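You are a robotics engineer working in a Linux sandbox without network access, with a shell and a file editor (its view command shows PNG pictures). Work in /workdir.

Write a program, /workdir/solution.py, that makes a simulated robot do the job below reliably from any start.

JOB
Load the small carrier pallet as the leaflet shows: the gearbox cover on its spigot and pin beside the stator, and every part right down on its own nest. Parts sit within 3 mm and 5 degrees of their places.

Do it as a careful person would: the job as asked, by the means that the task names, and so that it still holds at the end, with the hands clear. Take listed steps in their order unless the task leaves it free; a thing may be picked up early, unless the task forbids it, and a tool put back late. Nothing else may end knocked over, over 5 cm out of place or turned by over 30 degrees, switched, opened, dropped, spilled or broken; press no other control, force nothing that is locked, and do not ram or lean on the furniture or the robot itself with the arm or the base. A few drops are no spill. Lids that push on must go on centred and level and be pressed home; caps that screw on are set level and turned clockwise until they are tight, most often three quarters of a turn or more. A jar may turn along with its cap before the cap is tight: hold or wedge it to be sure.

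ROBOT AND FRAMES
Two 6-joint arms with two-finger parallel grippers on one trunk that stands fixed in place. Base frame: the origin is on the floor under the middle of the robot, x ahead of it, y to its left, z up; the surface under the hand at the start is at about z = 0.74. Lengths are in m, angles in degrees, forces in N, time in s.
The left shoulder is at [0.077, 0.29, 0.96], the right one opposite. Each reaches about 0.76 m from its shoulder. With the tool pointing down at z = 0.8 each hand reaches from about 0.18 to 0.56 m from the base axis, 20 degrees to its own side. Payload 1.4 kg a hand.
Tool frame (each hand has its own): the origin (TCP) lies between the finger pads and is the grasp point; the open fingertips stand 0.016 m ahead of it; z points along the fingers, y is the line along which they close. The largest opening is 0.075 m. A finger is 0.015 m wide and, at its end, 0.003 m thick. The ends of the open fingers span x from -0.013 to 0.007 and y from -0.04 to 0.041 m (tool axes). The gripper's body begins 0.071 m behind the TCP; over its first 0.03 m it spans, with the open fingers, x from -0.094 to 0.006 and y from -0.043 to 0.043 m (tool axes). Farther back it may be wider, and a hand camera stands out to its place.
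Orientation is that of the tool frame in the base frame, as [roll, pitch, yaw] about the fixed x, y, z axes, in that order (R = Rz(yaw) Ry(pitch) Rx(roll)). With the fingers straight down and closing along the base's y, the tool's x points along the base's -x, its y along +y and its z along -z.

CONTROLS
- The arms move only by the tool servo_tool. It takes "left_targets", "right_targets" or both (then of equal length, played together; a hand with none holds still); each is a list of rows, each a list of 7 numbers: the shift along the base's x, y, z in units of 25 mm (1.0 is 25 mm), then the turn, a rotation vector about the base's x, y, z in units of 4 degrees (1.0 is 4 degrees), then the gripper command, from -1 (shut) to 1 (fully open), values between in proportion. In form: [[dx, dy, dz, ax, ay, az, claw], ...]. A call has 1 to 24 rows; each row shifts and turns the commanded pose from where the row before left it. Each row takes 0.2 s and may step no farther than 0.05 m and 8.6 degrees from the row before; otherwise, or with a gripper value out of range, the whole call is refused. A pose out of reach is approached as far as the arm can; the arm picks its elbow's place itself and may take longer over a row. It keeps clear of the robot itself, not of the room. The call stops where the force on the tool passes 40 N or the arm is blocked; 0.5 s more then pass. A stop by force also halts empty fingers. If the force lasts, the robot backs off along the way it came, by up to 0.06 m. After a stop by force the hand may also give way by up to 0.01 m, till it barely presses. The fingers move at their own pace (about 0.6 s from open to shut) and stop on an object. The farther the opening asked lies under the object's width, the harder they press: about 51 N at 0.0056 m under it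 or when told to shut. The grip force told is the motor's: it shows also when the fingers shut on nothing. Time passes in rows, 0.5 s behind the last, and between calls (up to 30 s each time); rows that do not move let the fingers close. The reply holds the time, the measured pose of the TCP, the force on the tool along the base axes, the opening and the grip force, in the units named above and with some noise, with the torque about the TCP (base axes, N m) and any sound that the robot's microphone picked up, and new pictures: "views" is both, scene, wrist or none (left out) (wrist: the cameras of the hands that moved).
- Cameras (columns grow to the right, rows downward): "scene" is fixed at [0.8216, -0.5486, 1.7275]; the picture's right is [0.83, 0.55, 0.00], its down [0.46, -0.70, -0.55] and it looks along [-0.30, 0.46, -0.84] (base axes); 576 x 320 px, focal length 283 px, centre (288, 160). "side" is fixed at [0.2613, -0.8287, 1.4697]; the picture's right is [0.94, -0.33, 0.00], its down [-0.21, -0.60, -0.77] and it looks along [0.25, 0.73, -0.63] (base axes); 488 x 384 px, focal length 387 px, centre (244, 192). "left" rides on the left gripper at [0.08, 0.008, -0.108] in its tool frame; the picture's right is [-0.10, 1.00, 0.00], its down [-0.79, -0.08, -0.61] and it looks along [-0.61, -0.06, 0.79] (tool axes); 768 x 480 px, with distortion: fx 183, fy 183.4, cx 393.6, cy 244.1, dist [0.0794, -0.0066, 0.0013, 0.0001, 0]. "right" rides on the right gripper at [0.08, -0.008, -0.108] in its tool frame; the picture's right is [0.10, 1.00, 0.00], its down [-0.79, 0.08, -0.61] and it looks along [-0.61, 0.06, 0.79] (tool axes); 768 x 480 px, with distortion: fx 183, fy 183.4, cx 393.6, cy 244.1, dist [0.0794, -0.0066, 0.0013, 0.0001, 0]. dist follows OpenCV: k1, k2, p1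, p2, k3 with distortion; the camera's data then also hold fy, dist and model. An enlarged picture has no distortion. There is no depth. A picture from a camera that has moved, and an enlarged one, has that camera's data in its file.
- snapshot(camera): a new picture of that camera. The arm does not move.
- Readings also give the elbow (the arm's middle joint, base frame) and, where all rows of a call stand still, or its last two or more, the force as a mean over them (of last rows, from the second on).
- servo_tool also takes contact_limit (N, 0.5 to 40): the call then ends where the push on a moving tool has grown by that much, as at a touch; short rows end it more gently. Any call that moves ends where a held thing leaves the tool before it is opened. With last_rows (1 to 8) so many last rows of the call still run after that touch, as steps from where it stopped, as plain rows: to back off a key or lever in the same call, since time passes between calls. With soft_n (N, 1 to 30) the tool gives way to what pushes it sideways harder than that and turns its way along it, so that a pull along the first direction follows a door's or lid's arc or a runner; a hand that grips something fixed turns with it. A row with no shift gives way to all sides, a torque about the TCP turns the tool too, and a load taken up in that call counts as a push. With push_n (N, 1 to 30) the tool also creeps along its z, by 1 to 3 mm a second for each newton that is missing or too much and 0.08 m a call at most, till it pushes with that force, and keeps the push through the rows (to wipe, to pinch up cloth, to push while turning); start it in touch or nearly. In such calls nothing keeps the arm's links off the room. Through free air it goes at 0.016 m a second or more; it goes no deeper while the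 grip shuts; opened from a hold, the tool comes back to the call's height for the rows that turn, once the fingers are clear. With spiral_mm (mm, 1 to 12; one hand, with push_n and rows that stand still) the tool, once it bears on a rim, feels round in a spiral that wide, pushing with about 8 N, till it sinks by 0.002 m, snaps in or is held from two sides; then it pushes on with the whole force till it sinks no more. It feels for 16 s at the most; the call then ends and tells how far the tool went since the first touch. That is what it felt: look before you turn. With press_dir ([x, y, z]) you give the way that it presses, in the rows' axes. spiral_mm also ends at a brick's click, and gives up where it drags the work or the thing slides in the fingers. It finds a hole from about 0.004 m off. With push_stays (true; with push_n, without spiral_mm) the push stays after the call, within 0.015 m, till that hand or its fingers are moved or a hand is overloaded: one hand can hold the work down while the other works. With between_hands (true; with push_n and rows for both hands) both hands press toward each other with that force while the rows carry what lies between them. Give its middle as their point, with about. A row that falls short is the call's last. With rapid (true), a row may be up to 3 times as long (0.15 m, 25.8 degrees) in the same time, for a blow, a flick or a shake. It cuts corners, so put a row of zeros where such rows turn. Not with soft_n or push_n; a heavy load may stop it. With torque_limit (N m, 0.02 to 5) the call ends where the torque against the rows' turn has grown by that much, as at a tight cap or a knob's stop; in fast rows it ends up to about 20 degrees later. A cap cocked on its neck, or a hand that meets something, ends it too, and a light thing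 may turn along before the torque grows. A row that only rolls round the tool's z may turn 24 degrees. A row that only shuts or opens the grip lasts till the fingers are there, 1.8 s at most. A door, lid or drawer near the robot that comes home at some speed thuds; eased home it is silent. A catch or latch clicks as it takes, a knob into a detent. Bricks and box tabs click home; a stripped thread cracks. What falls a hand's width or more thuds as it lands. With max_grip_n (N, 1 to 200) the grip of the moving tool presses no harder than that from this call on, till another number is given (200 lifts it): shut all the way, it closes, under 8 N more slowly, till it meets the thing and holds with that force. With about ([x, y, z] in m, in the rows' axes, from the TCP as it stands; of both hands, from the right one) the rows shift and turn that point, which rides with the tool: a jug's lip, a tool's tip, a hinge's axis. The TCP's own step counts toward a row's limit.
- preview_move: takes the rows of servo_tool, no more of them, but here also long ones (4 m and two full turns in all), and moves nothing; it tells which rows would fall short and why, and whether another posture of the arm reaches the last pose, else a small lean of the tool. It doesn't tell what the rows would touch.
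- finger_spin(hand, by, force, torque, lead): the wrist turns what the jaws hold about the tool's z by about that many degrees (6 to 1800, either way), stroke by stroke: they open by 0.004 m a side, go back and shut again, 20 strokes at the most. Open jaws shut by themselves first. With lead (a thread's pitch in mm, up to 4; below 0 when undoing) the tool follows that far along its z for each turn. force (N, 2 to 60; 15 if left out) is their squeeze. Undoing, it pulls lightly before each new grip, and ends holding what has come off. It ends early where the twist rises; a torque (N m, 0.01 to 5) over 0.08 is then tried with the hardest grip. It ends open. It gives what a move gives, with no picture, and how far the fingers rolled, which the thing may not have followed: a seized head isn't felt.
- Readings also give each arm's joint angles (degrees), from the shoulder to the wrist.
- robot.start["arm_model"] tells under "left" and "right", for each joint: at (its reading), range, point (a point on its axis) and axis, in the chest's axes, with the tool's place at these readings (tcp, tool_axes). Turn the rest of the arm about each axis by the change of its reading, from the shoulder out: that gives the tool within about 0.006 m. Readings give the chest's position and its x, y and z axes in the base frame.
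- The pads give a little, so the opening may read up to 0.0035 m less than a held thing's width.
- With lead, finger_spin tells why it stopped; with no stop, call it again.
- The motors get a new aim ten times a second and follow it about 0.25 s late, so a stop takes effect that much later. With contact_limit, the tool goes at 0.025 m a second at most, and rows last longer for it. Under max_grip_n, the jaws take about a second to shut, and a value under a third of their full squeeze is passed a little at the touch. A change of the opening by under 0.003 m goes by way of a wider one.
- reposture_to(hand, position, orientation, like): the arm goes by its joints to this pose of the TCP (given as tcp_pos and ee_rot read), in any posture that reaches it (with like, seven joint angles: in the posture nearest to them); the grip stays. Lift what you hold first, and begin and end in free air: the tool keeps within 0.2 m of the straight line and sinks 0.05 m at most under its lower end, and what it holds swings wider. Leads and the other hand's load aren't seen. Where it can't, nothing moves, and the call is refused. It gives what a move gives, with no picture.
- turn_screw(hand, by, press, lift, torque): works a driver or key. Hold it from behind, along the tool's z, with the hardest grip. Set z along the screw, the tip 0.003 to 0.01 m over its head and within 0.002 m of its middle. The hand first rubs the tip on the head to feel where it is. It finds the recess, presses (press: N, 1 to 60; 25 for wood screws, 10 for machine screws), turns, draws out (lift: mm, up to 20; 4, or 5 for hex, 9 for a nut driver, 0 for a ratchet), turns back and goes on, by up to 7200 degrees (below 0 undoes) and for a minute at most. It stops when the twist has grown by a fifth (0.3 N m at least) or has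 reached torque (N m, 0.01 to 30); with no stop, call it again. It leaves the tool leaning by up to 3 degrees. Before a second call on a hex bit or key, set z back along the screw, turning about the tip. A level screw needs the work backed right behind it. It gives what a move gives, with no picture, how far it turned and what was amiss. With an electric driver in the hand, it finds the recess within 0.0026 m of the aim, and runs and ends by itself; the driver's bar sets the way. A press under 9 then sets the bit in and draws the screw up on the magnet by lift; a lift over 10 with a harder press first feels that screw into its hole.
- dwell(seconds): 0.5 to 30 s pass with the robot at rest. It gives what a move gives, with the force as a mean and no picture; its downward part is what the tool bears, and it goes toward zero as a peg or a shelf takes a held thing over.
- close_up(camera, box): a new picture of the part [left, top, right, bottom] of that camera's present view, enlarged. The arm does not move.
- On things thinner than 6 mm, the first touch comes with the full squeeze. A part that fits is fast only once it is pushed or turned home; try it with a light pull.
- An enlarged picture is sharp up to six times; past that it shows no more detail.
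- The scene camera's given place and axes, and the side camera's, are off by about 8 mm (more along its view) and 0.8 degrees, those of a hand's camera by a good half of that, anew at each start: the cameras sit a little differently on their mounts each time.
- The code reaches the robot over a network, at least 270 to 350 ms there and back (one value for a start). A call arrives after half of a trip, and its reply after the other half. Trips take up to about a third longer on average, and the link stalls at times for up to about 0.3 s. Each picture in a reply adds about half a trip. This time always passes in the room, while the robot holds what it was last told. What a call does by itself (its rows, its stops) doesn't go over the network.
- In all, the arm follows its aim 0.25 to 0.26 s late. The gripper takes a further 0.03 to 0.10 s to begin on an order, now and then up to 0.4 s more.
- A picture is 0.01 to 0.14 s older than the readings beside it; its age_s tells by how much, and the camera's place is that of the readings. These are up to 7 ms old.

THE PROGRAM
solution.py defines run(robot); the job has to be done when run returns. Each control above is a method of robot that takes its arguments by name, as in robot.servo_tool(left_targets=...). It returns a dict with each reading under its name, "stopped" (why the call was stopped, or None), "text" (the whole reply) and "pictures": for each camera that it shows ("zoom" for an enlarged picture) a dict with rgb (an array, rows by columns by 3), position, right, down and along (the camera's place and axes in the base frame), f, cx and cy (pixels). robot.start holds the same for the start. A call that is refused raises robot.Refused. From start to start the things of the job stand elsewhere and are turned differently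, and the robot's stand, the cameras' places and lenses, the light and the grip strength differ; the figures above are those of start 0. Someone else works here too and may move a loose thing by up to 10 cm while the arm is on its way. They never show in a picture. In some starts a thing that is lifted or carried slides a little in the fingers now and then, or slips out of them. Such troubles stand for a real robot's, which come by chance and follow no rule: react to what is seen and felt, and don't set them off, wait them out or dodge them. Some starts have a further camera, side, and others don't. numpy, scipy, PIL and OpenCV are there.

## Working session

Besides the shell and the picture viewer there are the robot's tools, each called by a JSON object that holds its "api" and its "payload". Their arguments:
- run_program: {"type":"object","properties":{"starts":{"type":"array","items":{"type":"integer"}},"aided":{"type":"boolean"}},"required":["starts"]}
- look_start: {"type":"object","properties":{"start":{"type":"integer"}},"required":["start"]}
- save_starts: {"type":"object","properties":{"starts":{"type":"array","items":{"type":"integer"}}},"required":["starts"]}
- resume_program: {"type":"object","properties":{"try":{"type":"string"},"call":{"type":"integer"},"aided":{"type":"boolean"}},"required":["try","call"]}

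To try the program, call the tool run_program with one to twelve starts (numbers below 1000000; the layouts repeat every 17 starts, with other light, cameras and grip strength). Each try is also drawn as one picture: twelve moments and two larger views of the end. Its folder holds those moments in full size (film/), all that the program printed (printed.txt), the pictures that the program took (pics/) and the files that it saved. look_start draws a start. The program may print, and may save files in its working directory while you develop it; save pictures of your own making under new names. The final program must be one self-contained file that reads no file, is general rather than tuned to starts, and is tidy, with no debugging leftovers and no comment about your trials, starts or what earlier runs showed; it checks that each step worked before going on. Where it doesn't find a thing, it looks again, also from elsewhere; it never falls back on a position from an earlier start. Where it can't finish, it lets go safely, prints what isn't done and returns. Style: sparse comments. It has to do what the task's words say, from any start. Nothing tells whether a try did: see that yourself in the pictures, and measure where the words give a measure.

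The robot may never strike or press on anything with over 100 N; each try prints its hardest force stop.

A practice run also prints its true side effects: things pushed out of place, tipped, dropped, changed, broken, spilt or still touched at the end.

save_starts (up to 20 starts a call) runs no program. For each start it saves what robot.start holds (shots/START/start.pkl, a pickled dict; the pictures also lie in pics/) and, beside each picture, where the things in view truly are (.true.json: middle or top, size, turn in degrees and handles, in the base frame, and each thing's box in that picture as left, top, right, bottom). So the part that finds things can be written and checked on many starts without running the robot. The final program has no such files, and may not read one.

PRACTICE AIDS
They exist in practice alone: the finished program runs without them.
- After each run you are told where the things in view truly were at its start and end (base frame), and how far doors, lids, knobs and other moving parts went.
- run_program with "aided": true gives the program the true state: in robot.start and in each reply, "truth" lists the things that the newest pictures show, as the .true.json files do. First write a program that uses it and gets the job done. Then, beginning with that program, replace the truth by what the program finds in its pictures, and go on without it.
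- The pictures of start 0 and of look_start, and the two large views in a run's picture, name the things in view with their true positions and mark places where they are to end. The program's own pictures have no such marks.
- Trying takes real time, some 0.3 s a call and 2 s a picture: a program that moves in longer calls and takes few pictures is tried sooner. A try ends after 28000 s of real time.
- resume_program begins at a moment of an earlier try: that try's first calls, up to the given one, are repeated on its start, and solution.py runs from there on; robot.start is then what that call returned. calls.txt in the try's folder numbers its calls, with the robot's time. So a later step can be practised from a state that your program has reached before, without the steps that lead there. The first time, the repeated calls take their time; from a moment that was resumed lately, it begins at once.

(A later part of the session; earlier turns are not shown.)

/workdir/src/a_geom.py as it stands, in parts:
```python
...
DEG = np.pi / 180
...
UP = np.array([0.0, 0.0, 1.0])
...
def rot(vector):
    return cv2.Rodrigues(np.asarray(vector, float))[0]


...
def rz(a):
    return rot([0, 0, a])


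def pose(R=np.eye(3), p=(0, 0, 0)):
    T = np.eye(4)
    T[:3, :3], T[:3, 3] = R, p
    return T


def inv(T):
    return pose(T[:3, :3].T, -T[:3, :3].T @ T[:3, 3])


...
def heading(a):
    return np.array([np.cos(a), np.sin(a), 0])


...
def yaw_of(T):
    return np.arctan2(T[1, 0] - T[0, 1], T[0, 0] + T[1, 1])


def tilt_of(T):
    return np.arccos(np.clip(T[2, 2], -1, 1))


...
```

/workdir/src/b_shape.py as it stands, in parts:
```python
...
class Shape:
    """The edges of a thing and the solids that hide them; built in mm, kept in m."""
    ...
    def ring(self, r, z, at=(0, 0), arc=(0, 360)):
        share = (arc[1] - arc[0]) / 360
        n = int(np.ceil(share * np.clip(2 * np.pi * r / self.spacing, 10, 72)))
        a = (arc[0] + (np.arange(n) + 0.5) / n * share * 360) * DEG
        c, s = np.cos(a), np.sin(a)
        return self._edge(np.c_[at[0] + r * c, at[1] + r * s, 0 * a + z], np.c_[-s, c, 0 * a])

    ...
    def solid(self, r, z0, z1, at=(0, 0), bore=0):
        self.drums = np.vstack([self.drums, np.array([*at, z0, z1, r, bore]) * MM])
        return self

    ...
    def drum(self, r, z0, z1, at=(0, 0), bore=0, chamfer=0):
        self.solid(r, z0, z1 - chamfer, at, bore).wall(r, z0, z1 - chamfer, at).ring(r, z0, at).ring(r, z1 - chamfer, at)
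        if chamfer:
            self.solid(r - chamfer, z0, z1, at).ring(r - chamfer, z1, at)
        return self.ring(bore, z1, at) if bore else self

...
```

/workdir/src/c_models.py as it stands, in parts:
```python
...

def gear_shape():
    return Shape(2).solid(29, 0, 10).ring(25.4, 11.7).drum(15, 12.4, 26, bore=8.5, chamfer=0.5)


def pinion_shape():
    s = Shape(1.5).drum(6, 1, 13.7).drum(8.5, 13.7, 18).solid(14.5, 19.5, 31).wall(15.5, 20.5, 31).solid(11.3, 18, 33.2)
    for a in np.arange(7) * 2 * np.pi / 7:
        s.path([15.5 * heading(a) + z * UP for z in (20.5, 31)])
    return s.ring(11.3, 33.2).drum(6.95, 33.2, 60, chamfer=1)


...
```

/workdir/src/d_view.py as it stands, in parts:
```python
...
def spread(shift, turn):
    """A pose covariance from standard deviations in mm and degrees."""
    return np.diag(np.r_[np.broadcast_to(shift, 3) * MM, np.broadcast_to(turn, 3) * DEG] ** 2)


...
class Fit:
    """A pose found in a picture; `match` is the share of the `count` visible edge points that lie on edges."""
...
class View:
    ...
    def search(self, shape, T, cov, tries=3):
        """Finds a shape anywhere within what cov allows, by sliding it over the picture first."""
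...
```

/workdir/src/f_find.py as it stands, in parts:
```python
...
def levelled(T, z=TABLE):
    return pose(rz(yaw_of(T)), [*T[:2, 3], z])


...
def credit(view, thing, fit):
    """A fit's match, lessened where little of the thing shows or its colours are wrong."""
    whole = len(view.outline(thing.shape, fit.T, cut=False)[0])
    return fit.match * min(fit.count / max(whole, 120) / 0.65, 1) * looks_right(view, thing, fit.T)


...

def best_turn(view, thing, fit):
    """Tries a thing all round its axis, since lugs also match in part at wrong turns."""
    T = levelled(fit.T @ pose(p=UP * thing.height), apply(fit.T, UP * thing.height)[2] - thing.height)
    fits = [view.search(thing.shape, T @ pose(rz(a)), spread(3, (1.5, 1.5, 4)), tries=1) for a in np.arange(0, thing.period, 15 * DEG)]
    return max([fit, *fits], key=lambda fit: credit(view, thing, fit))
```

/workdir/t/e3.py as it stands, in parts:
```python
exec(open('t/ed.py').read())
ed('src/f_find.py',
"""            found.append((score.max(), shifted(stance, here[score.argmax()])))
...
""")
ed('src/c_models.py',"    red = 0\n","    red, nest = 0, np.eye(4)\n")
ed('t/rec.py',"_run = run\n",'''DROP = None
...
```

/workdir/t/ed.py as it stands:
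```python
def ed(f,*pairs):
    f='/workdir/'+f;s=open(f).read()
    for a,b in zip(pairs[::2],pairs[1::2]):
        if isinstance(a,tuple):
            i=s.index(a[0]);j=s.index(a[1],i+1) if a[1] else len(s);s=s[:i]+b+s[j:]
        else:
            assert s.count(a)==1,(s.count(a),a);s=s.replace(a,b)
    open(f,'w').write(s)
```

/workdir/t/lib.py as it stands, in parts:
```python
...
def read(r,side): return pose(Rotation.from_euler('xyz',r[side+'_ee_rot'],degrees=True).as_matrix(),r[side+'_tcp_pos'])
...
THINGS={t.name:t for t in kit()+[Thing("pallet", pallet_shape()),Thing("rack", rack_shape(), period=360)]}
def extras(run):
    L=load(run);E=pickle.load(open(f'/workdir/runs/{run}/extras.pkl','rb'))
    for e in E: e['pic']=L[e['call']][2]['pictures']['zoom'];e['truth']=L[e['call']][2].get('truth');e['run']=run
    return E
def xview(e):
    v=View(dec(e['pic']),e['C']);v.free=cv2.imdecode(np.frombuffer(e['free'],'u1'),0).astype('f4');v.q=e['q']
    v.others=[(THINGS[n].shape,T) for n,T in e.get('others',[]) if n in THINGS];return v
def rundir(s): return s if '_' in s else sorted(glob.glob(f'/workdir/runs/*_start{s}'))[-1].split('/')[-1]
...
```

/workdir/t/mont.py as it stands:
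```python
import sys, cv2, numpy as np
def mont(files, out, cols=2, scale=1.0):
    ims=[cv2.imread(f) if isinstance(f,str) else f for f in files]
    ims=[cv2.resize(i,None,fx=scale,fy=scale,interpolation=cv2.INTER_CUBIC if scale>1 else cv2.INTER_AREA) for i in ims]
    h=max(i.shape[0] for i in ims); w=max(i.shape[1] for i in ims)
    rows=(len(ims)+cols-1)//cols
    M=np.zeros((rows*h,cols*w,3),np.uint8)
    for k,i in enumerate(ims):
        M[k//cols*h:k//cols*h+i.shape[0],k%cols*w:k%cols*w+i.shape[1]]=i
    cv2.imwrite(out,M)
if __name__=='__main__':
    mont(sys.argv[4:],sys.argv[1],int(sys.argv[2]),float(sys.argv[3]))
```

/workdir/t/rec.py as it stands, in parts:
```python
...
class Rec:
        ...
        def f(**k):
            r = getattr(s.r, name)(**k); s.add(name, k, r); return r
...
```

View /workdir/t/a.png

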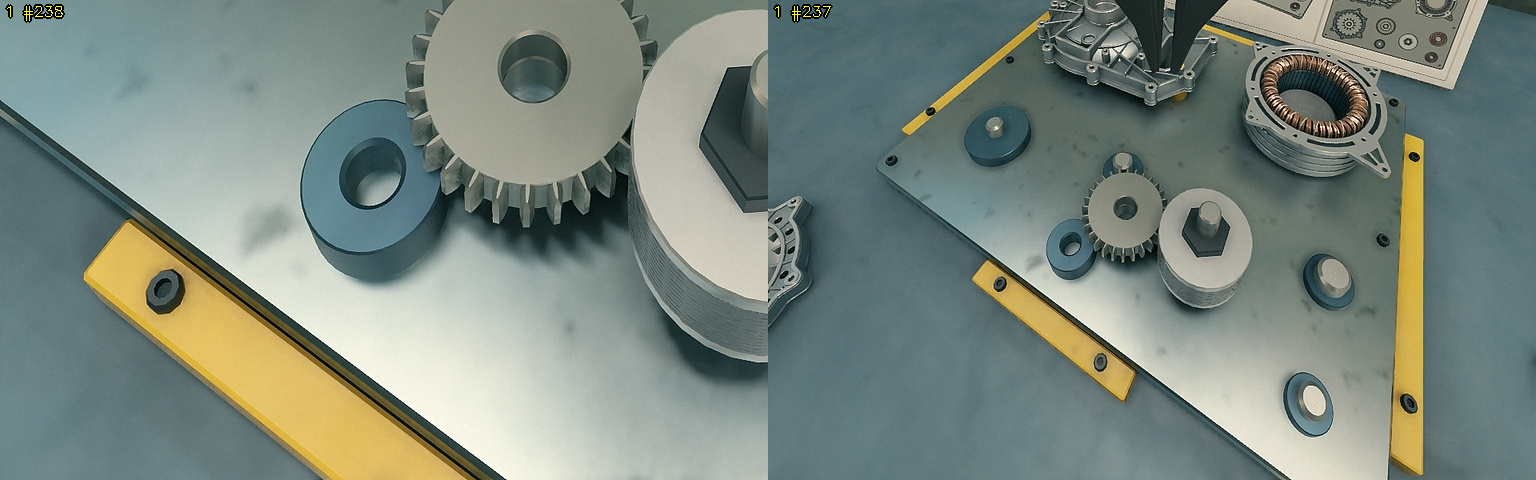

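```bash
cd /workdir; cat > t/e4.py <<'E'
exec(open('t/ed.py').read())
ed('src/c_models.py',
("def gear_shape","\n\ndef pinion_shape"),'''def gear_shape():
    s = Shape(2).solid(29, 0, 10).ring(25.4, 11.7).drum(15, 12.4, 26, bore=8.5, chamfer=0.5)
    return s.ring(25.4, 0).ring(8.5, 0).ring(7.5, 0)
''')
ed('src/f_find.py',("def best_turn",None),'''def best_turn(view, thing, fit):
    """Tries a thing all round its axis, since lugs also match in part at wrong turns."""
    top = fit.T @ pose(p=UP * thing.height)
    T = levelled(top, top[2, 3] - thing.height) if tilt_of(top) < 10 * DEG else fit.T
    fits = [view.search(thing.shape, T @ pose(rz(a)), spread(3, (1.5, 1.5, 4)), tries=1)
            for a in np.arange(0, thing.period, 15 * DEG)]
    return max([fit, *fits], key=lambda fit: credit(view, thing, fit))


def best_lean(view, thing, fit):
    """Tries a thing at other leans, since a rim looks alike leaning toward the camera and away."""
    pivot = pose(p=thing.middle)
    leans = [pose(rot(heading(way * DEG) * lean * DEG)) for lean in (8, 16, 28) for way in range(lean, 360, 45)]
    fits = [view.search(thing.shape, fit.T @ pivot @ lean @ inv(pivot), spread(3, 4), tries=1) for lean in leans]
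    return max([fit, *fits], key=lambda fit: credit(view, thing, fit))
''')
E
python3 t/e4.py; cat > t/an32.py <<'E'
exec(open('t/lib.py').read())
for a in sys.argv[1:]:
  r,cs=a.split(':');E=extras(rundir(r))
  for e in E:
    if str(e['call']) in cs.split(',') and 'name' in e:
        v=xview(e);th=THINGS[e['name']];f=Fit(e['T'],None,e['match'],e['count']);t0=time.time()
        o=[]
        for g in best_lean,best_turn,best_lean:
            o.append('%.2f t%.0f'%(credit(v,th,f),tilt_of(f.T)/DEG));f=g(v,th,f)
        print(a,e['call'],o,'%.2f t%.0f'%(credit(v,th,f),tilt_of(f.T)/DEG),f.T[:3,3],yaw_of(f.T)/DEG,time.time()-t0)
E
python3 t/an32.py 9:408,438,453,460;  python3 t/an31.py '03[01]_*' gear '(0,20,48,68,90,115,140,160,180)' 0.024
```

```text
9:408,438,453,460 408 ['0.41 t1', '0.56 t16', '0.57 t15'] 0.57 t15 [0.418 0.27  0.753] -3.5493166162101386 3.9868767261505127
9:408,438,453,460 438 ['0.39 t2', '0.58 t16', '0.58 t16'] 0.58 t16 [0.419 0.273 0.752] -2.166726335297417 3.767643690109253
9:408,438,453,460 453 ['0.25 t2', '0.34 t14', '0.56 t16'] 0.60 t17 [0.417 0.271 0.759] -2.8319165180541774 3.9434027671813965
9:408,438,453,460 460 ['0.32 t4', '0.55 t18', '0.61 t17'] 0.61 t17 [0.417 0.271 0.758] -2.7870579657140118 4.436787366867065
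030_start105 gear 287 tilt 176 | 0.69 d1 t176, 0.69 d1 t176, 0.69 d1 t176, 0.69 d1 t176, 0.65 d124 t177, 0.65 d124 t177, 0.65 d124 t177, 9s
030_start105 gear 290 tilt 176 | 0.72 d1 t177, 0.72 d1 t177, 0.72 d1 t177, 0.72 d1 t177, 0.71 d74 t99, 0.71 d66 t98, 0.70 d2 t176, 7s
030_start105 gear 294 tilt 176 | 0.72 d0 t176, 0.72 d0 t176, 0.72 d0 t176, 0.72 d0 t176, 0.70 d1 t175, 0.69 d1 t175, 0.68 d127 t176, 9s
030_start105 gear 298 tilt 176 | 0.70 d0 t176, 0.70 d0 t176, 0.70 d0 t176, 0.70 d0 t176, 0.69 d125 t177, 0.69 d125 t177, 0.68 d125 t177, 9s
031_start1 gear 237 tilt 177 | 0.77 d2 t177, 0.77 d2 t177, 0.77 d2 t177, 0.77 d2 t177, 0.76 d1 t176, 0.75 d2 t176, 0.75 d1 t176, 8s
031_start1 gear 241 tilt 177 | 0.78 d70 t88, 0.76 d63 t87, 0.76 d1 t177, 0.76 d1 t177, 0.76 d1 t177, 0.76 d1 t177, 0.74 d1 t176, 8s
031_start1 gear 245 tilt 177 | 0.78 d1 t176, 0.78 d1 t176, 0.78 d1 t176, 0.78 d1 t176, 0.78 d1 t176, 0.77 d1 t175, 0.76 d1 t176, 10s
031_start1 gear 249 tilt 177 | 0.73 d1 t177, 0.73 d1 t177, 0.73 d1 t177, 0.73 d1 t177, 0.68 d127 t178, 0.68 d127 t178, 0.68 d127 t178, 8s
031_start11 gear 233 tilt 63 | 0.69 d150 t179, 0.69 d150 t179, 0.68 d150 t179, 0.68 d150 t179, 0.67 d0 t62, 0.66 d0 t61, 0.61 d126 t143, 10s
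031_start11 gear 237 tilt 63 | 0.76 d155 t139, 0.72 d125 t137, 0.69 d148 t178, 0.69 d148 t178, 0.69 d120 t137, 0.68 d149 t178, 0.68 d149 t178, 12s
031_start11 gear 241 tilt 63 | 0.67 d126 t144, 0.67 d153 t179, 0.67 d153 t179, 0.67 d153 t179, 0.67 d153 t179, 0.65 d1 t63, 0.64 d46 t47, 10s
031_start11 gear 245 tilt 63 | 0.74 d129 t143, 0.74 d130 t143, 0.68 d152 t179, 0.68 d152 t179, 0.68 d152 t179, 0.68 d152 t179, 0.67 d144 t38, 10s
031_start16 gear 286 tilt 15 | 0.67 d1 t14, 0.57 d97 t48, 0.54 d184 t123, 0.51 d79 t49, 0.51 d128 t97, 0.50 d183 t48, 0.50 d182 t141, 8s
031_start4 gear 217 tilt 0 | 0.69 d92 t87, 0.63 d99 t88, 0.62 d93 t87, 0.59 d95 t90, 0.58 d95 t88, 0.56 d80 t92, 0.53 d84 t89, 4s
031_start4 gear 220 tilt 0 | 0.65 d91 t88, 0.64 d93 t88, 0.63 d97 t88, 0.61 d104 t91, 0.61 d102 t88, 0.60 d96 t89, 0.59 d96 t89, 4s
031_start4 gear 224 tilt 0 | 0.76 d94 t83, 0.69 d83 t97, 0.67 d84 t97, 0.66 d84 t98, 0.65 d82 t98, 0.62 d98 t85, 0.53 d93 t97, 4s
031_start7 gear 240 tilt 180 | 0.72 d0 t179, 0.72 d0 t179, 0.72 d0 t179, 0.72 d0 t179, 0.68 d150 t139, 0.68 d158 t106, 0.67 d149 t74, 14s
031_start7 gear 244 tilt 180 | 0.76 d163 t43, 0.73 d159 t43, 0.71 d2 t178, 0.71 d2 t178, 0.71 d2 t178, 0.71 d2 t178, 0.70 d179 t178, 12s
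031_start7 gear 248 tilt 180 | 0.79 d129 t139, 0.77 d131 t139, 0.75 d131 t138, 0.75 d1 t179, 0.75 d1 t179, 0.75 d1 t179, 0.75 d1 t179, 13s
```

```bash
cd /workdir && ls && wc -l src/*.py && cat t/fin.sh t/mk.sh && cat t/ed.py
```

```text
pics
runs
shots
solution.py
src
start0
t
  159 src/a_geom.py
   96 src/b_shape.py
  187 src/c_models.py
  181 src/d_view.py
  237 src/e_arm.py
  120 src/f_find.py
  152 src/g_plan.py
  453 src/h_job.py
 1585 total
cd /workdir; cat src/*.py | grep -v '# DEV$' > solution.py; python3 -c "import ast;ast.parse(open('solution.py').read())"; wc solution.py; grep -n -e 'show(' -e '_U' -e 'extra' -e 'print' solution.py
cd /workdir; cat src/*.py t/rec.py | sed "s/^DROP = None/DROP = ${1:-None}/" > solution.py; python3 -c "import ast;ast.parse(open('solution.py').read())"
def ed(f,*pairs):
    f='/workdir/'+f;s=open(f).read()
    for a,b in zip(pairs[::2],pairs[1::2]):
        if isinstance(a,tuple):
            i=s.index(a[0]);j=s.index(a[1],i+1) if a[1] else len(s);s=s[:i]+b+s[j:]
        else:
            assert s.count(a)==1,(s.count(a),a);s=s.replace(a,b)
    open(f,'w').write(s)
```

```bash
cd /workdir && cat src/a_*.py src/b_*.py src/c_*.py
```

```text
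"""Loads the small carrier pallet.

Things are found by fitting models of their edges to the hand cameras' pictures. The pallet is the reference:
each sight of it corrects the arm's readings, and each part is measured in the fingers before it is set down.
"""
from collections import namedtuple
from contextlib import suppress

import cv2
import numpy as np
from scipy.spatial.transform import Rotation

MM = 0.001
DEG = np.pi / 180
TABLE = 0.74
UP = np.array([0.0, 0.0, 1.0])


# ---------------------------------------------------------------- geometry

def rot(vector):
    return cv2.Rodrigues(np.asarray(vector, float))[0]


def rotvec(R):
    return Rotation.from_matrix(R).as_rotvec()


def rx(a):
    return rot([a, 0, 0])


def ry(a):
    return rot([0, a, 0])


def rz(a):
    return rot([0, 0, a])


def pose(R=np.eye(3), p=(0, 0, 0)):
    T = np.eye(4)
    T[:3, :3], T[:3, 3] = R, p
    return T


def inv(T):
    return pose(T[:3, :3].T, -T[:3, :3].T @ T[:3, 3])


def apply(T, points):
    return np.asarray(points) @ T[:3, :3].T + T[:3, 3]


def shifted(T, shift):
    return pose(T[:3, :3], T[:3, 3] + shift)


def nudged(T, step):
    return pose(rot(step[3:6]) @ T[:3, :3], T[:3, 3] + step[:3])


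def difference(A, B):
    """The step (shift, turn) that takes pose B to pose A."""
    return np.r_[A[:3, 3] - B[:3, 3], rotvec(A[:3, :3] @ B[:3, :3].T)]


def norm(v):
    return np.linalg.norm(v, axis=-1)


def unit(v):
    return v / (norm(v)[..., None] + 1e-12)


def wrap(a, period=2 * np.pi):
    return (a + period / 2) % period - period / 2


def heading(a):
    return np.array([np.cos(a), np.sin(a), 0])


def bearing_of(v):
    return np.arctan2(v[1], v[0])


def yaw_of(T):
    return np.arctan2(T[1, 0] - T[0, 1], T[0, 0] + T[1, 1])


def tilt_of(T):
    return np.arccos(np.clip(T[2, 2], -1, 1))


# -------------------------------------------------------------- kinematics

SHOULDER_OUT, UPPER_ARM, FOREARM, ELBOW_BEND = 0.02, 0.264, np.hypot(0.245, 0.06), np.arctan2(0.06, 0.245)
WRIST, FLANGE_TO_TCP = 0.074, np.array([0.044, 0, 0.1663])
Q_MIN = np.array([-148, -88, 22, -88, -88, -118]) * DEG
Q_MAX = np.array([148, 118, 175, 88, 88, 118]) * DEG
STRAIGHTEST = 36 * DEG  # With a straighter elbow the arm gets hard to steer.


def shoulder(side):
    return np.array([0.06, 0.3 if side == "left" else -0.3, 0.96])


def frames(side, q):
    """The six joint frames and the tool frame."""
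    steps = [(rz(q[0]), shoulder(side)), (ry(q[1]), [SHOULDER_OUT, 0, 0]), (ry(q[2]), [0, 0, UPPER_ARM]),
             (ry(q[3]), [-0.06, 0, 0.245]), (rx(q[4]), [0, 0, WRIST]), (rz(q[5]), [0, 0, 0]),
             (np.eye(3), FLANGE_TO_TCP)]
    chain = [np.eye(4)]
    for step in steps:
        chain.append(chain[-1] @ pose(*step))
    return chain[1:]


def forward(side, q):
    return frames(side, q)[-1]


def jacobian(side, q, point=(0, 0, 0)):
    chain = frames(side, q)
    axes = np.array([F[:3, k] for F, k in zip(chain, (2, 1, 1, 1, 0, 2))])
    levers = apply(chain[-1], point) - np.array([F[:3, 3] for F in chain[:6]])
    return np.vstack([np.cross(axes, levers).T, axes.T])


def weight_torques(side, q):
    """The torques that the links' weights put on the joints."""
    chain = frames(side, q)[:6]
    masses = np.array([0, 1.3, 1.0, 0.45, 0.37, 0.7])
    middles = np.array([apply(F, c) for F, c in zip(chain, np.c_[[0, 0, -0.05, 0, 0, 0], np.zeros(6), [0, 0.13, 0.12, 0.05, 0.03, 0.08]])])
    moments = np.array([masses[j:] @ (middles[j:] - chain[j][:3, 3]) for j in range(6)])
    axes = np.array([F[:3, k] for F, k in zip(chain, (2, 1, 1, 1, 0, 2))])
    return 9.81 * (moments[:, 0] * axes[:, 1] - moments[:, 1] * axes[:, 0])


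def inverse(side, T):
    """Joint angles of one or many tool poses; out of reach, the elbow comes out straight."""
    x, y, z = np.moveaxis(T[..., :3, 3] - T[..., :3, :3] @ FLANGE_TO_TCP - shoulder(side), -1, 0)
    q0 = np.arctan2(y, x)
    c, s = np.cos(q0)[..., None], np.sin(q0)[..., None]
    ahead, across = c * T[..., 0, :] + s * T[..., 1, :], c * T[..., 1, :] - s * T[..., 0, :]
    pitch = np.arctan2(ahead[..., 2], T[..., 2, 2]) % (2 * np.pi)
    q4, q5 = -np.arcsin(np.clip(across[..., 2], -1, 1)), np.arctan2(across[..., 0], across[..., 1])
    out, up = np.hypot(x, y) - SHOULDER_OUT - WRIST * np.sin(pitch), z - WRIST * np.cos(pitch)
    c = (out ** 2 + up ** 2 - UPPER_ARM ** 2 - FOREARM ** 2) / (2 * UPPER_ARM * FOREARM)
    bend = np.arccos(np.clip(c, -1, 1))
    q1 = np.arctan2(out, up) - np.arctan2(FOREARM * np.sin(bend), UPPER_ARM + FOREARM * np.cos(bend))
    q2 = bend + ELBOW_BEND
    return np.stack([q0, q1, q2, pitch - q1 - q2, q4, q5], -1)


def tool_axes(yaw, tilt=0.0):
    """Fingers closing level, pointing down but for a tilt toward the yaw's heading."""
    return rz(yaw) @ ry(np.pi - tilt)


# ------------------------------------------------------------------ shapes

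class Shape:
    """The edges of a thing and the solids that hide them; built in mm, kept in m."""

    def __init__(self, spacing=2.5):
        self.spacing = spacing
        self.points, self.tangents = np.zeros((0, 3)), np.zeros((0, 3))
        self.sides, self.drums, self.boxes = np.zeros((0, 4)), np.zeros((0, 6)), np.zeros((0, 6))

    def _edge(self, points, tangents):
        self.points = np.vstack([self.points, points * MM])
        self.tangents = np.vstack([self.tangents, tangents])
        return self

    def ring(self, r, z, at=(0, 0), arc=(0, 360)):
        share = (arc[1] - arc[0]) / 360
        n = int(np.ceil(share * np.clip(2 * np.pi * r / self.spacing, 10, 72)))
        a = (arc[0] + (np.arange(n) + 0.5) / n * share * 360) * DEG
        c, s = np.cos(a), np.sin(a)
        return self._edge(np.c_[at[0] + r * c, at[1] + r * s, 0 * a + z], np.c_[-s, c, 0 * a])

    def path(self, corners, sparse=1):
        corners = np.array(corners, float)
        for a, b in zip(corners, corners[1:]):
            n = max(int(norm(b - a) / self.spacing / sparse), 1)
            self._edge(a + np.outer((np.arange(n) + 0.5) / n, b - a), np.tile(unit(b - a), (n, 1)))
        return self

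    def solid(self, r, z0, z1, at=(0, 0), bore=0):
        self.drums = np.vstack([self.drums, np.array([*at, z0, z1, r, bore]) * MM])
        return self

    def wall(self, r, z0, z1, at=(0, 0)):
        n = max(int((z1 - z0) / self.spacing), 1)
        for z in z0 + (np.arange(n) + 0.5) / n * (z1 - z0):
            self.sides = np.vstack([self.sides, np.array([[*at, z, r], [*at, z, -r]]) * MM])
        return self

    def drum(self, r, z0, z1, at=(0, 0), bore=0, chamfer=0):
        self.solid(r, z0, z1 - chamfer, at, bore).wall(r, z0, z1 - chamfer, at).ring(r, z0, at).ring(r, z1 - chamfer, at)
        if chamfer:
            self.solid(r - chamfer, z0, z1, at).ring(r - chamfer, z1, at)
        return self.ring(bore, z1, at) if bore else self

    def box(self, x0, x1, y0, y1, z0, z1):
        self.boxes = np.vstack([self.boxes, np.array([x0, y0, z0, x1, y1, z1]) * MM])
        return self

    def block(self, x0, x1, y0, y1, z0, z1):
        top = [(x0, y0, z1), (x1, y0, z1), (x1, y1, z1), (x0, y1, z1), (x0, y0, z1)]
        return self.box(x0, x1, y0, y1, z0, z1).path(top, sparse=3)

    def hides(self, points, eye, skin=-0.3 * MM):
        """Which points lie behind the solids, seen from the eye (all in the shape's frame)."""
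        ray = (eye - points + 1e-9)[:, None, :]
        hidden = np.zeros(len(points), bool)
        if len(self.drums):
            D = self.drums
            za, zb = [(z - points[:, 2:]) / ray[..., 2] for z in (D[:, 2] - skin, D[:, 3] + skin)]
            t0, t1 = np.maximum(np.minimum(za, zb), 0), np.minimum(np.maximum(za, zb), 1)
            off, run = points[:, None, :2] - D[:, :2], ray[..., :2]
            a, b, c = (run * run).sum(-1), (off * run).sum(-1), (off * off).sum(-1)
            near, first, last = [a * t * t + 2 * b * t + c for t in (np.clip(-b / a, t0, t1), t0, t1)]
            in_bore = (D[:, 5] > 0) & (np.maximum(first, last) < (D[:, 5] - skin) ** 2)
            hidden |= ((t1 > t0) & (near < (D[:, 4] + skin) ** 2) & ~in_bore).any(1)
        if len(self.boxes):
            ta, tb = [(c - points[:, None]) / ray for c in (self.boxes[:, :3] - skin, self.boxes[:, 3:] + skin)]
            hidden |= (np.maximum(np.minimum(ta, tb).max(-1), 0) < np.minimum(np.maximum(ta, tb).min(-1), 1)).any(1)
        return hidden

    def distance(self, points):
        """How far points lie outside the solids."""
        P, D, B = points[:, None], self.drums, self.boxes
        out = np.hypot(P[..., 0] - D[:, 0], P[..., 1] - D[:, 1]) - D[:, 4]
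        over = np.maximum(P[..., 2] - D[:, 3], D[:, 2] - P[..., 2])
        gaps = [norm(np.maximum(g, 0)) + np.minimum(g.max(-1), 0)
                for g in (np.stack([out, over], -1), np.maximum(B[:, :3] - P, P - B[:, 3:]))]
        return np.hstack(gaps).min(1)

    def skin(self):
        """Points on the outside of the drums, as spheres without a radius."""
        points = np.array([[x, y, z] + r * heading(a) for x, y, z0, z1, r, _ in self.drums for z in (z0, z1)
                           for a in np.linspace(0, 2 * np.pi, int(np.clip(r / 0.002, 3, 18)), endpoint=False)])
        return np.pad(points[self.distance(points) > -1e-4], ((0, 0), (0, 1)))

    def edges(self, eye):
        """All edge points and their tangents, with the drums' silhouettes as seen from the eye."""
        r, to_eye = self.sides[:, 3:], eye[:2] - self.sides[:, :2]
        lean = np.minimum(abs(r) / norm(to_eye)[:, None], 1)
        way = unit(to_eye)
        rim = self.sides[:, :2] + abs(r) * lean * way + r * np.sqrt(1 - lean ** 2) * way[:, ::-1] * [-1, 1]
        return (np.vstack([self.points, np.c_[rim, self.sides[:, 2]]]),
                np.vstack([self.tangents, np.tile(UP, (len(rim), 1))]))


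# ------------------------------------------------------------------ models

PLATE, RAIL, PLATE_HALF = 22.7, 16.5, np.array([144.7, 188.6])
# Nests in mm: place, pad radius, pad top, spigot radius (a cup's bore), spigot top, chamfer.
NESTS = {"cover": ((68.7, 105.05), 23.8, 37.9, 9.55, 53.4, 3), "stator": ((68.7, -104.9), 47.8, 27.1, 28.4, 38.5, 3),
         "rotor": ((-83, -69.95), 17.9, 41.7, 8.1, 0, 0), "gear": ((-51, 8.1), 15.9, 29.9, 7.43, 46.4, 2),
         "shield": ((-75, 118.1), 25.8, 33.9, 6.9, 46.45, 2), "wide bearing": ((-49.1, -147.9), 14.9, 30, 9.96, 41.45, 2),
         "narrow bearing": ((-113, -147.95), 11.9, 30.1, 7.46, 39.4, 2), "pinion": ((-114.9, 8.1), 15.9, 37.7, 6.1, 0, 0),
         "pin": ((44.05, 7), 8.7, 38, 2.15, 47.5, 2)}
RAILS = [(-109.8, 109.8, 191, 206.7), (-109.8, 109.8, -206.7, -191), (145.7, 159.5, -60.4, 60.4), (-159.5, -145.7, -60.4, 60.4)]


def pallet_shape():
    s = Shape(3).block(*np.outer(PLATE_HALF, [-1, 1]).ravel(), 0, PLATE)
    for at, pad, seat, radius, top, chamfer in NESTS.values():
        s.drum(pad, PLATE, seat, at, bore=0 if top else radius)
        if top:
            s.drum(radius, seat, top, at, chamfer=chamfer)
    for at in (125.35, 125.66), (26.1, 147.8):
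        s.drum(6.8, PLATE, 37.8, at)
    for rail in RAILS:
        s.block(*rail, 0, RAIL)
    for a in -1, 1:
        for b in -1, 0, 1:
            s.drum(3.56, PLATE, 26.3, (b * 133.4, a * 178.2))
        for b in -1, 1:
            s.drum(3.56, RAIL, 20, (b * 84.5, a * 198.7)).drum(3.56, RAIL, 20, (a * 152, b * 40))
    return s


def lugged_rim(s, radius, z, lugs, tip, half):
    """A round rim with pointed lugs, which are listed counter-clockwise."""
    angles = np.unwrap([np.arctan2(y, x) for x, y in lugs + lugs[:1]]) / DEG
    for lug, a, b in zip(np.array(lugs), angles, angles[1:]):
        ends = []
        for way in -1, 1:
            foot = radius * heading((a + way * half) * DEG)[:2]
            turn = bearing_of(foot - lug) - way * np.arccos(tip / norm(foot - lug))
            s.path([(*foot, z), (*(lug + tip * heading(turn)[:2]), z)])
            ends.append(a + wrap(turn - a * DEG) / DEG)
        s.ring(tip, z, lug, ends).ring(radius, z, arc=(a + half, b - half))


def cover_shape():
    s = Shape().solid(59, 0, 18).solid(40, 0, 25).solid(28, 0, 18, (-22, -75)).solid(24, 0, 18, (0, -82))
    s.solid(24, 0, 18, (-34, -45)).drum(19.9, 29.5, 45, bore=16.2).ring(4.2, 24.4, (-24.4, -97.5))
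    for at in [(64.7, -6.9), (51.2, -40.2), (29.4, -108.6), (-25, -107.1), (-54.8, -84.7), (-61, -26.5), (-59.8, 26.7),
               (-36.5, 54.2), (-2.3, 65.3), (32.7, 56.5), (57.4, 30.6)]:
        s.drum(5.3, 0.7, 18.4, at, bore=1.8)
    s.ring(10, 23.5, (5.4, -79.3), (-85, 95)).ring(10, 23.5, (-28.8, -81.4), (95, 275))
    for y in -10, 10:
        s.path([(5.4, y - 79.3, 23.5), (-28.8, y - 81.4, 23.5)])
    return s.path([(-20, 20.4, 31.2), (-56.1, 20.4, 31.2), (-56.1, -17.8, 31.2), (-20, -17.8, 31.2)])


STATOR_LUGS = [(52.0, -42.7), (32.2, 57.3), (-49.3, 37.6), (-46.1, -56.2)]


def stator_shape():
    s = Shape().solid(52, 0, 40, bore=29).solid(55.2, 37.6, 41.2, bore=29).solid(40, 41, 44, bore=29).ring(43.6, 41.2).ring(52.6, 2.6)
    for z in 37.6, 41.2:
        lugged_rim(s, 55.5, z, STATOR_LUGS, 4.4, 14.3)
    for lug in np.array(STATOR_LUGS):
        s.solid(4, 37.6, 41.2, lug).solid(7.5, 37.6, 41.2, lug * (0.5 + 26 / norm(lug)))
        for z in 37.5, 38.5, 39.5:
            s.wall(4.4, z, z + 1.8, lug)
    for z in 11.2, 20.1, 29:
        s.ring(54.1, z).ring(54.1, z - 1.3).solid(53.5, z - 1.2, z - 0.2).wall(52.6, z + 1, z + 6.5)
    for a in np.arange(6) * 60 - 4.4:
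        s.ring(47.8, 41.2, arc=(a + 11, a + 49)).ring(50.7, 41.2, arc=(a + 11, a + 49))
    return s.wall(52.6, 3, 8.5)


def shield_shape():
    s = Shape().solid(50.1, 0, 15).drum(14.8, 14.1, 32, bore=7.5).ring(42.3, 15.5)
    lugs = [(57.2, -15.7), (27.4, 47.1), (-34.2, 48.6), (-54.2, 7.4), (-34.3, -48.8), (31.7, -44.8)]
    lugged_rim(s, 50.6, 15.5, lugs, 4.1, 11.1)
    lugged_rim(s, 50.4, 3.3, lugs, 4.1, 11.1)
    for lug in np.array(lugs):
        s.ring(3.5, 16.3, lug).solid(3.7, 0, 15.2, lug).solid(7, 0, 15.2, lug * (1 - 6 / norm(lug)))
    return s


def rotor_shape():
    return Shape(2).drum(8, 1, 22.4).drum(27, 22.4, 55.5).solid(11.5, 55.5, 63.5).drum(6, 63.5, 84, chamfer=1)


def gear_shape():
    s = Shape(2).solid(29, 0, 10).ring(25.4, 11.7).drum(15, 12.4, 26, bore=8.5, chamfer=0.5)
    return s.ring(25.4, 0).ring(8.5, 0).ring(7.5, 0)


def pinion_shape():
    s = Shape(1.5).drum(6, 1, 13.7).drum(8.5, 13.7, 18).solid(14.5, 19.5, 31).wall(15.5, 20.5, 31).solid(11.3, 18, 33.2)
    for a in np.arange(7) * 2 * np.pi / 7:
        s.path([15.5 * heading(a) + z * UP for z in (20.5, 31)])
    return s.ring(11.3, 33.2).drum(6.95, 33.2, 60, chamfer=1)


def bearing_shape(radius, height, seal, bore):
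    s = Shape(2).drum(radius, 0.8, height, bore=bore, chamfer=0.8)
    return s.ring(seal[0], height - 0.35).ring(seal[1], height)


FINGER = np.array([[8.2, 21.3, -50], [8, 6.4, -13.6], [7.7, 1.75, 14], [6.5, 1.5, 15.7], [5.8, -0.1, 16.1], [-8, -0.2, 15],
                   [-48.1, 1.8, -32]])


def fingers_shape(width):
    s = Shape(2)
    for side in -1, 1:
        s.path((FINGER + [0, width / 2 / MM, 0]) * [1, side, 1])
    return s


def rack_shape():
    s = Shape(1).block(-16.2, 16.2, -55.1, 55.1, 0, 24.7).block(-16, 16, -70.5, 70.5, 0, 4.5)
    s.ring(8.6, 24.7, (0, 38.7)).ring(6.6, 24.7, (0, -38.7))
    return s.drum(3.6, 4.5, 8, (0, -64.3)).drum(3.6, 4.5, 8, (0, 64.3))


def leaflet_shape():
    s = Shape(5).path([(152, 215, 265), (0, 215, 2), (0, -215, 2), (152, -215, 265), (152, 215, 265)])
    for step in range(8):
        s.box(step * 19 - 4, 193, -218, 218, 0, 20 + step * 35)
    return s


def trunk_shape():
    """The robot's beam and shoulders, with the margin that it keeps from itself."""
    return Shape(50).block(-150, 165, -460, 460, 0, 915).block(-150, 130, -370, 370, 0, 1000)


class Thing:
    """T is its pose where known, `period` the turn after which it looks the same, `usual` how well it matches."""

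    red, nest = 0, np.eye(4)

    def __init__(self, name, shape, period=0, usual=0.65):
        self.name, self.shape, self.period, self.usual, self.T = name, shape, period * DEG, usual, None
        self.height = shape.points[:, 2].max()
        self.core = shape.boxes[0, 3] if len(shape.boxes) else shape.drums[:, 4].max()
        self.tall, self.middle = self.height > 2 * self.core, UP * self.height / 2

    def stance(self, R):
        """Its pose when it rests over the origin, turned like this."""
        D = self.shape.drums
        lowest = min(0, *[(D[:, [0, 1, end]] @ R[2] - D[:, 4] * norm(R[2, :2])).min() for end in (2, 3)])
        return pose(R, [*(-R[:2, 2] * self.height / 2), -lowest])

    def stances(self, tilt):
        return [self.stance(rot(heading(way * DEG) * tilt * DEG) @ rz(yaw))
                for way in range(0, 360, 10 if tilt > 45 else 45 if tilt else 360)
                for yaw in np.arange(0, self.period or DEG, (8 if tilt else 5) * DEG)]


class Part(Thing):
    """Grips are (distance from the axis, the fingers' lowest height, width); all lengths are given in mm."""

    def __init__(self, name, step, shape, grips, weight, period=0, stem=0, red=0, bore=0, middle=(0, 0), usual=0.65):
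        super().__init__(name, shape, period, usual)
        at, _, seat, _, top, _ = NESTS[name]
        self.step, self.grips, self.weight = step, np.array(grips) * MM, weight
        self.stem, self.red, self.bore = stem * MM, red * MM, bore * MM
        self.nest = pose(p=np.array([*at, seat - stem]) * MM)
        self.entry = (stem or top - seat) * MM
        self.middle[:2] = np.array(middle) * MM
        self.lost_at, self.missed = None, []

    def lose(self):
        if self.T is not None:
            self.T, self.lost_at = None, self.T[:3, 3]


def kit():
    """The parts with their steps on the leaflet."""
    walls = [(42.5, 24, 26), (-42.5, 24, 26)]
    return [Part("cover", 2, cover_shape(), [(0, 34.5, 40)], 2.5, period=360, bore=16, middle=(-3, -20), usual=0.49),
            Part("stator", 2, stator_shape(), walls, 4.5, period=360, bore=29),
            Part("rotor", 3, rotor_shape(), [(0, 32, 54), (0, 67, 12)], 3.5, stem=17.7),
            Part("gear", 3, gear_shape(), [(0, 15, 30)], 1.5),
            Part("shield", 3, shield_shape(), [(0, 20, 30)], 1.2, period=360, usual=0.56),
            Part("wide bearing", 4, bearing_shape(23.4, 14, (14.3, 19.5), 11), [(0, 3, 47)], 1, red=17),
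            Part("narrow bearing", 4, bearing_shape(17.4, 11, (10.7, 14.5), 8.5), [(0, 2.5, 35)], 0.5, red=12.6),
            Part("pinion", 4, pinion_shape(), [(0, 39, 14), (0, 18, 29)], 0.8, stem=13.7, usual=0.6)]
```

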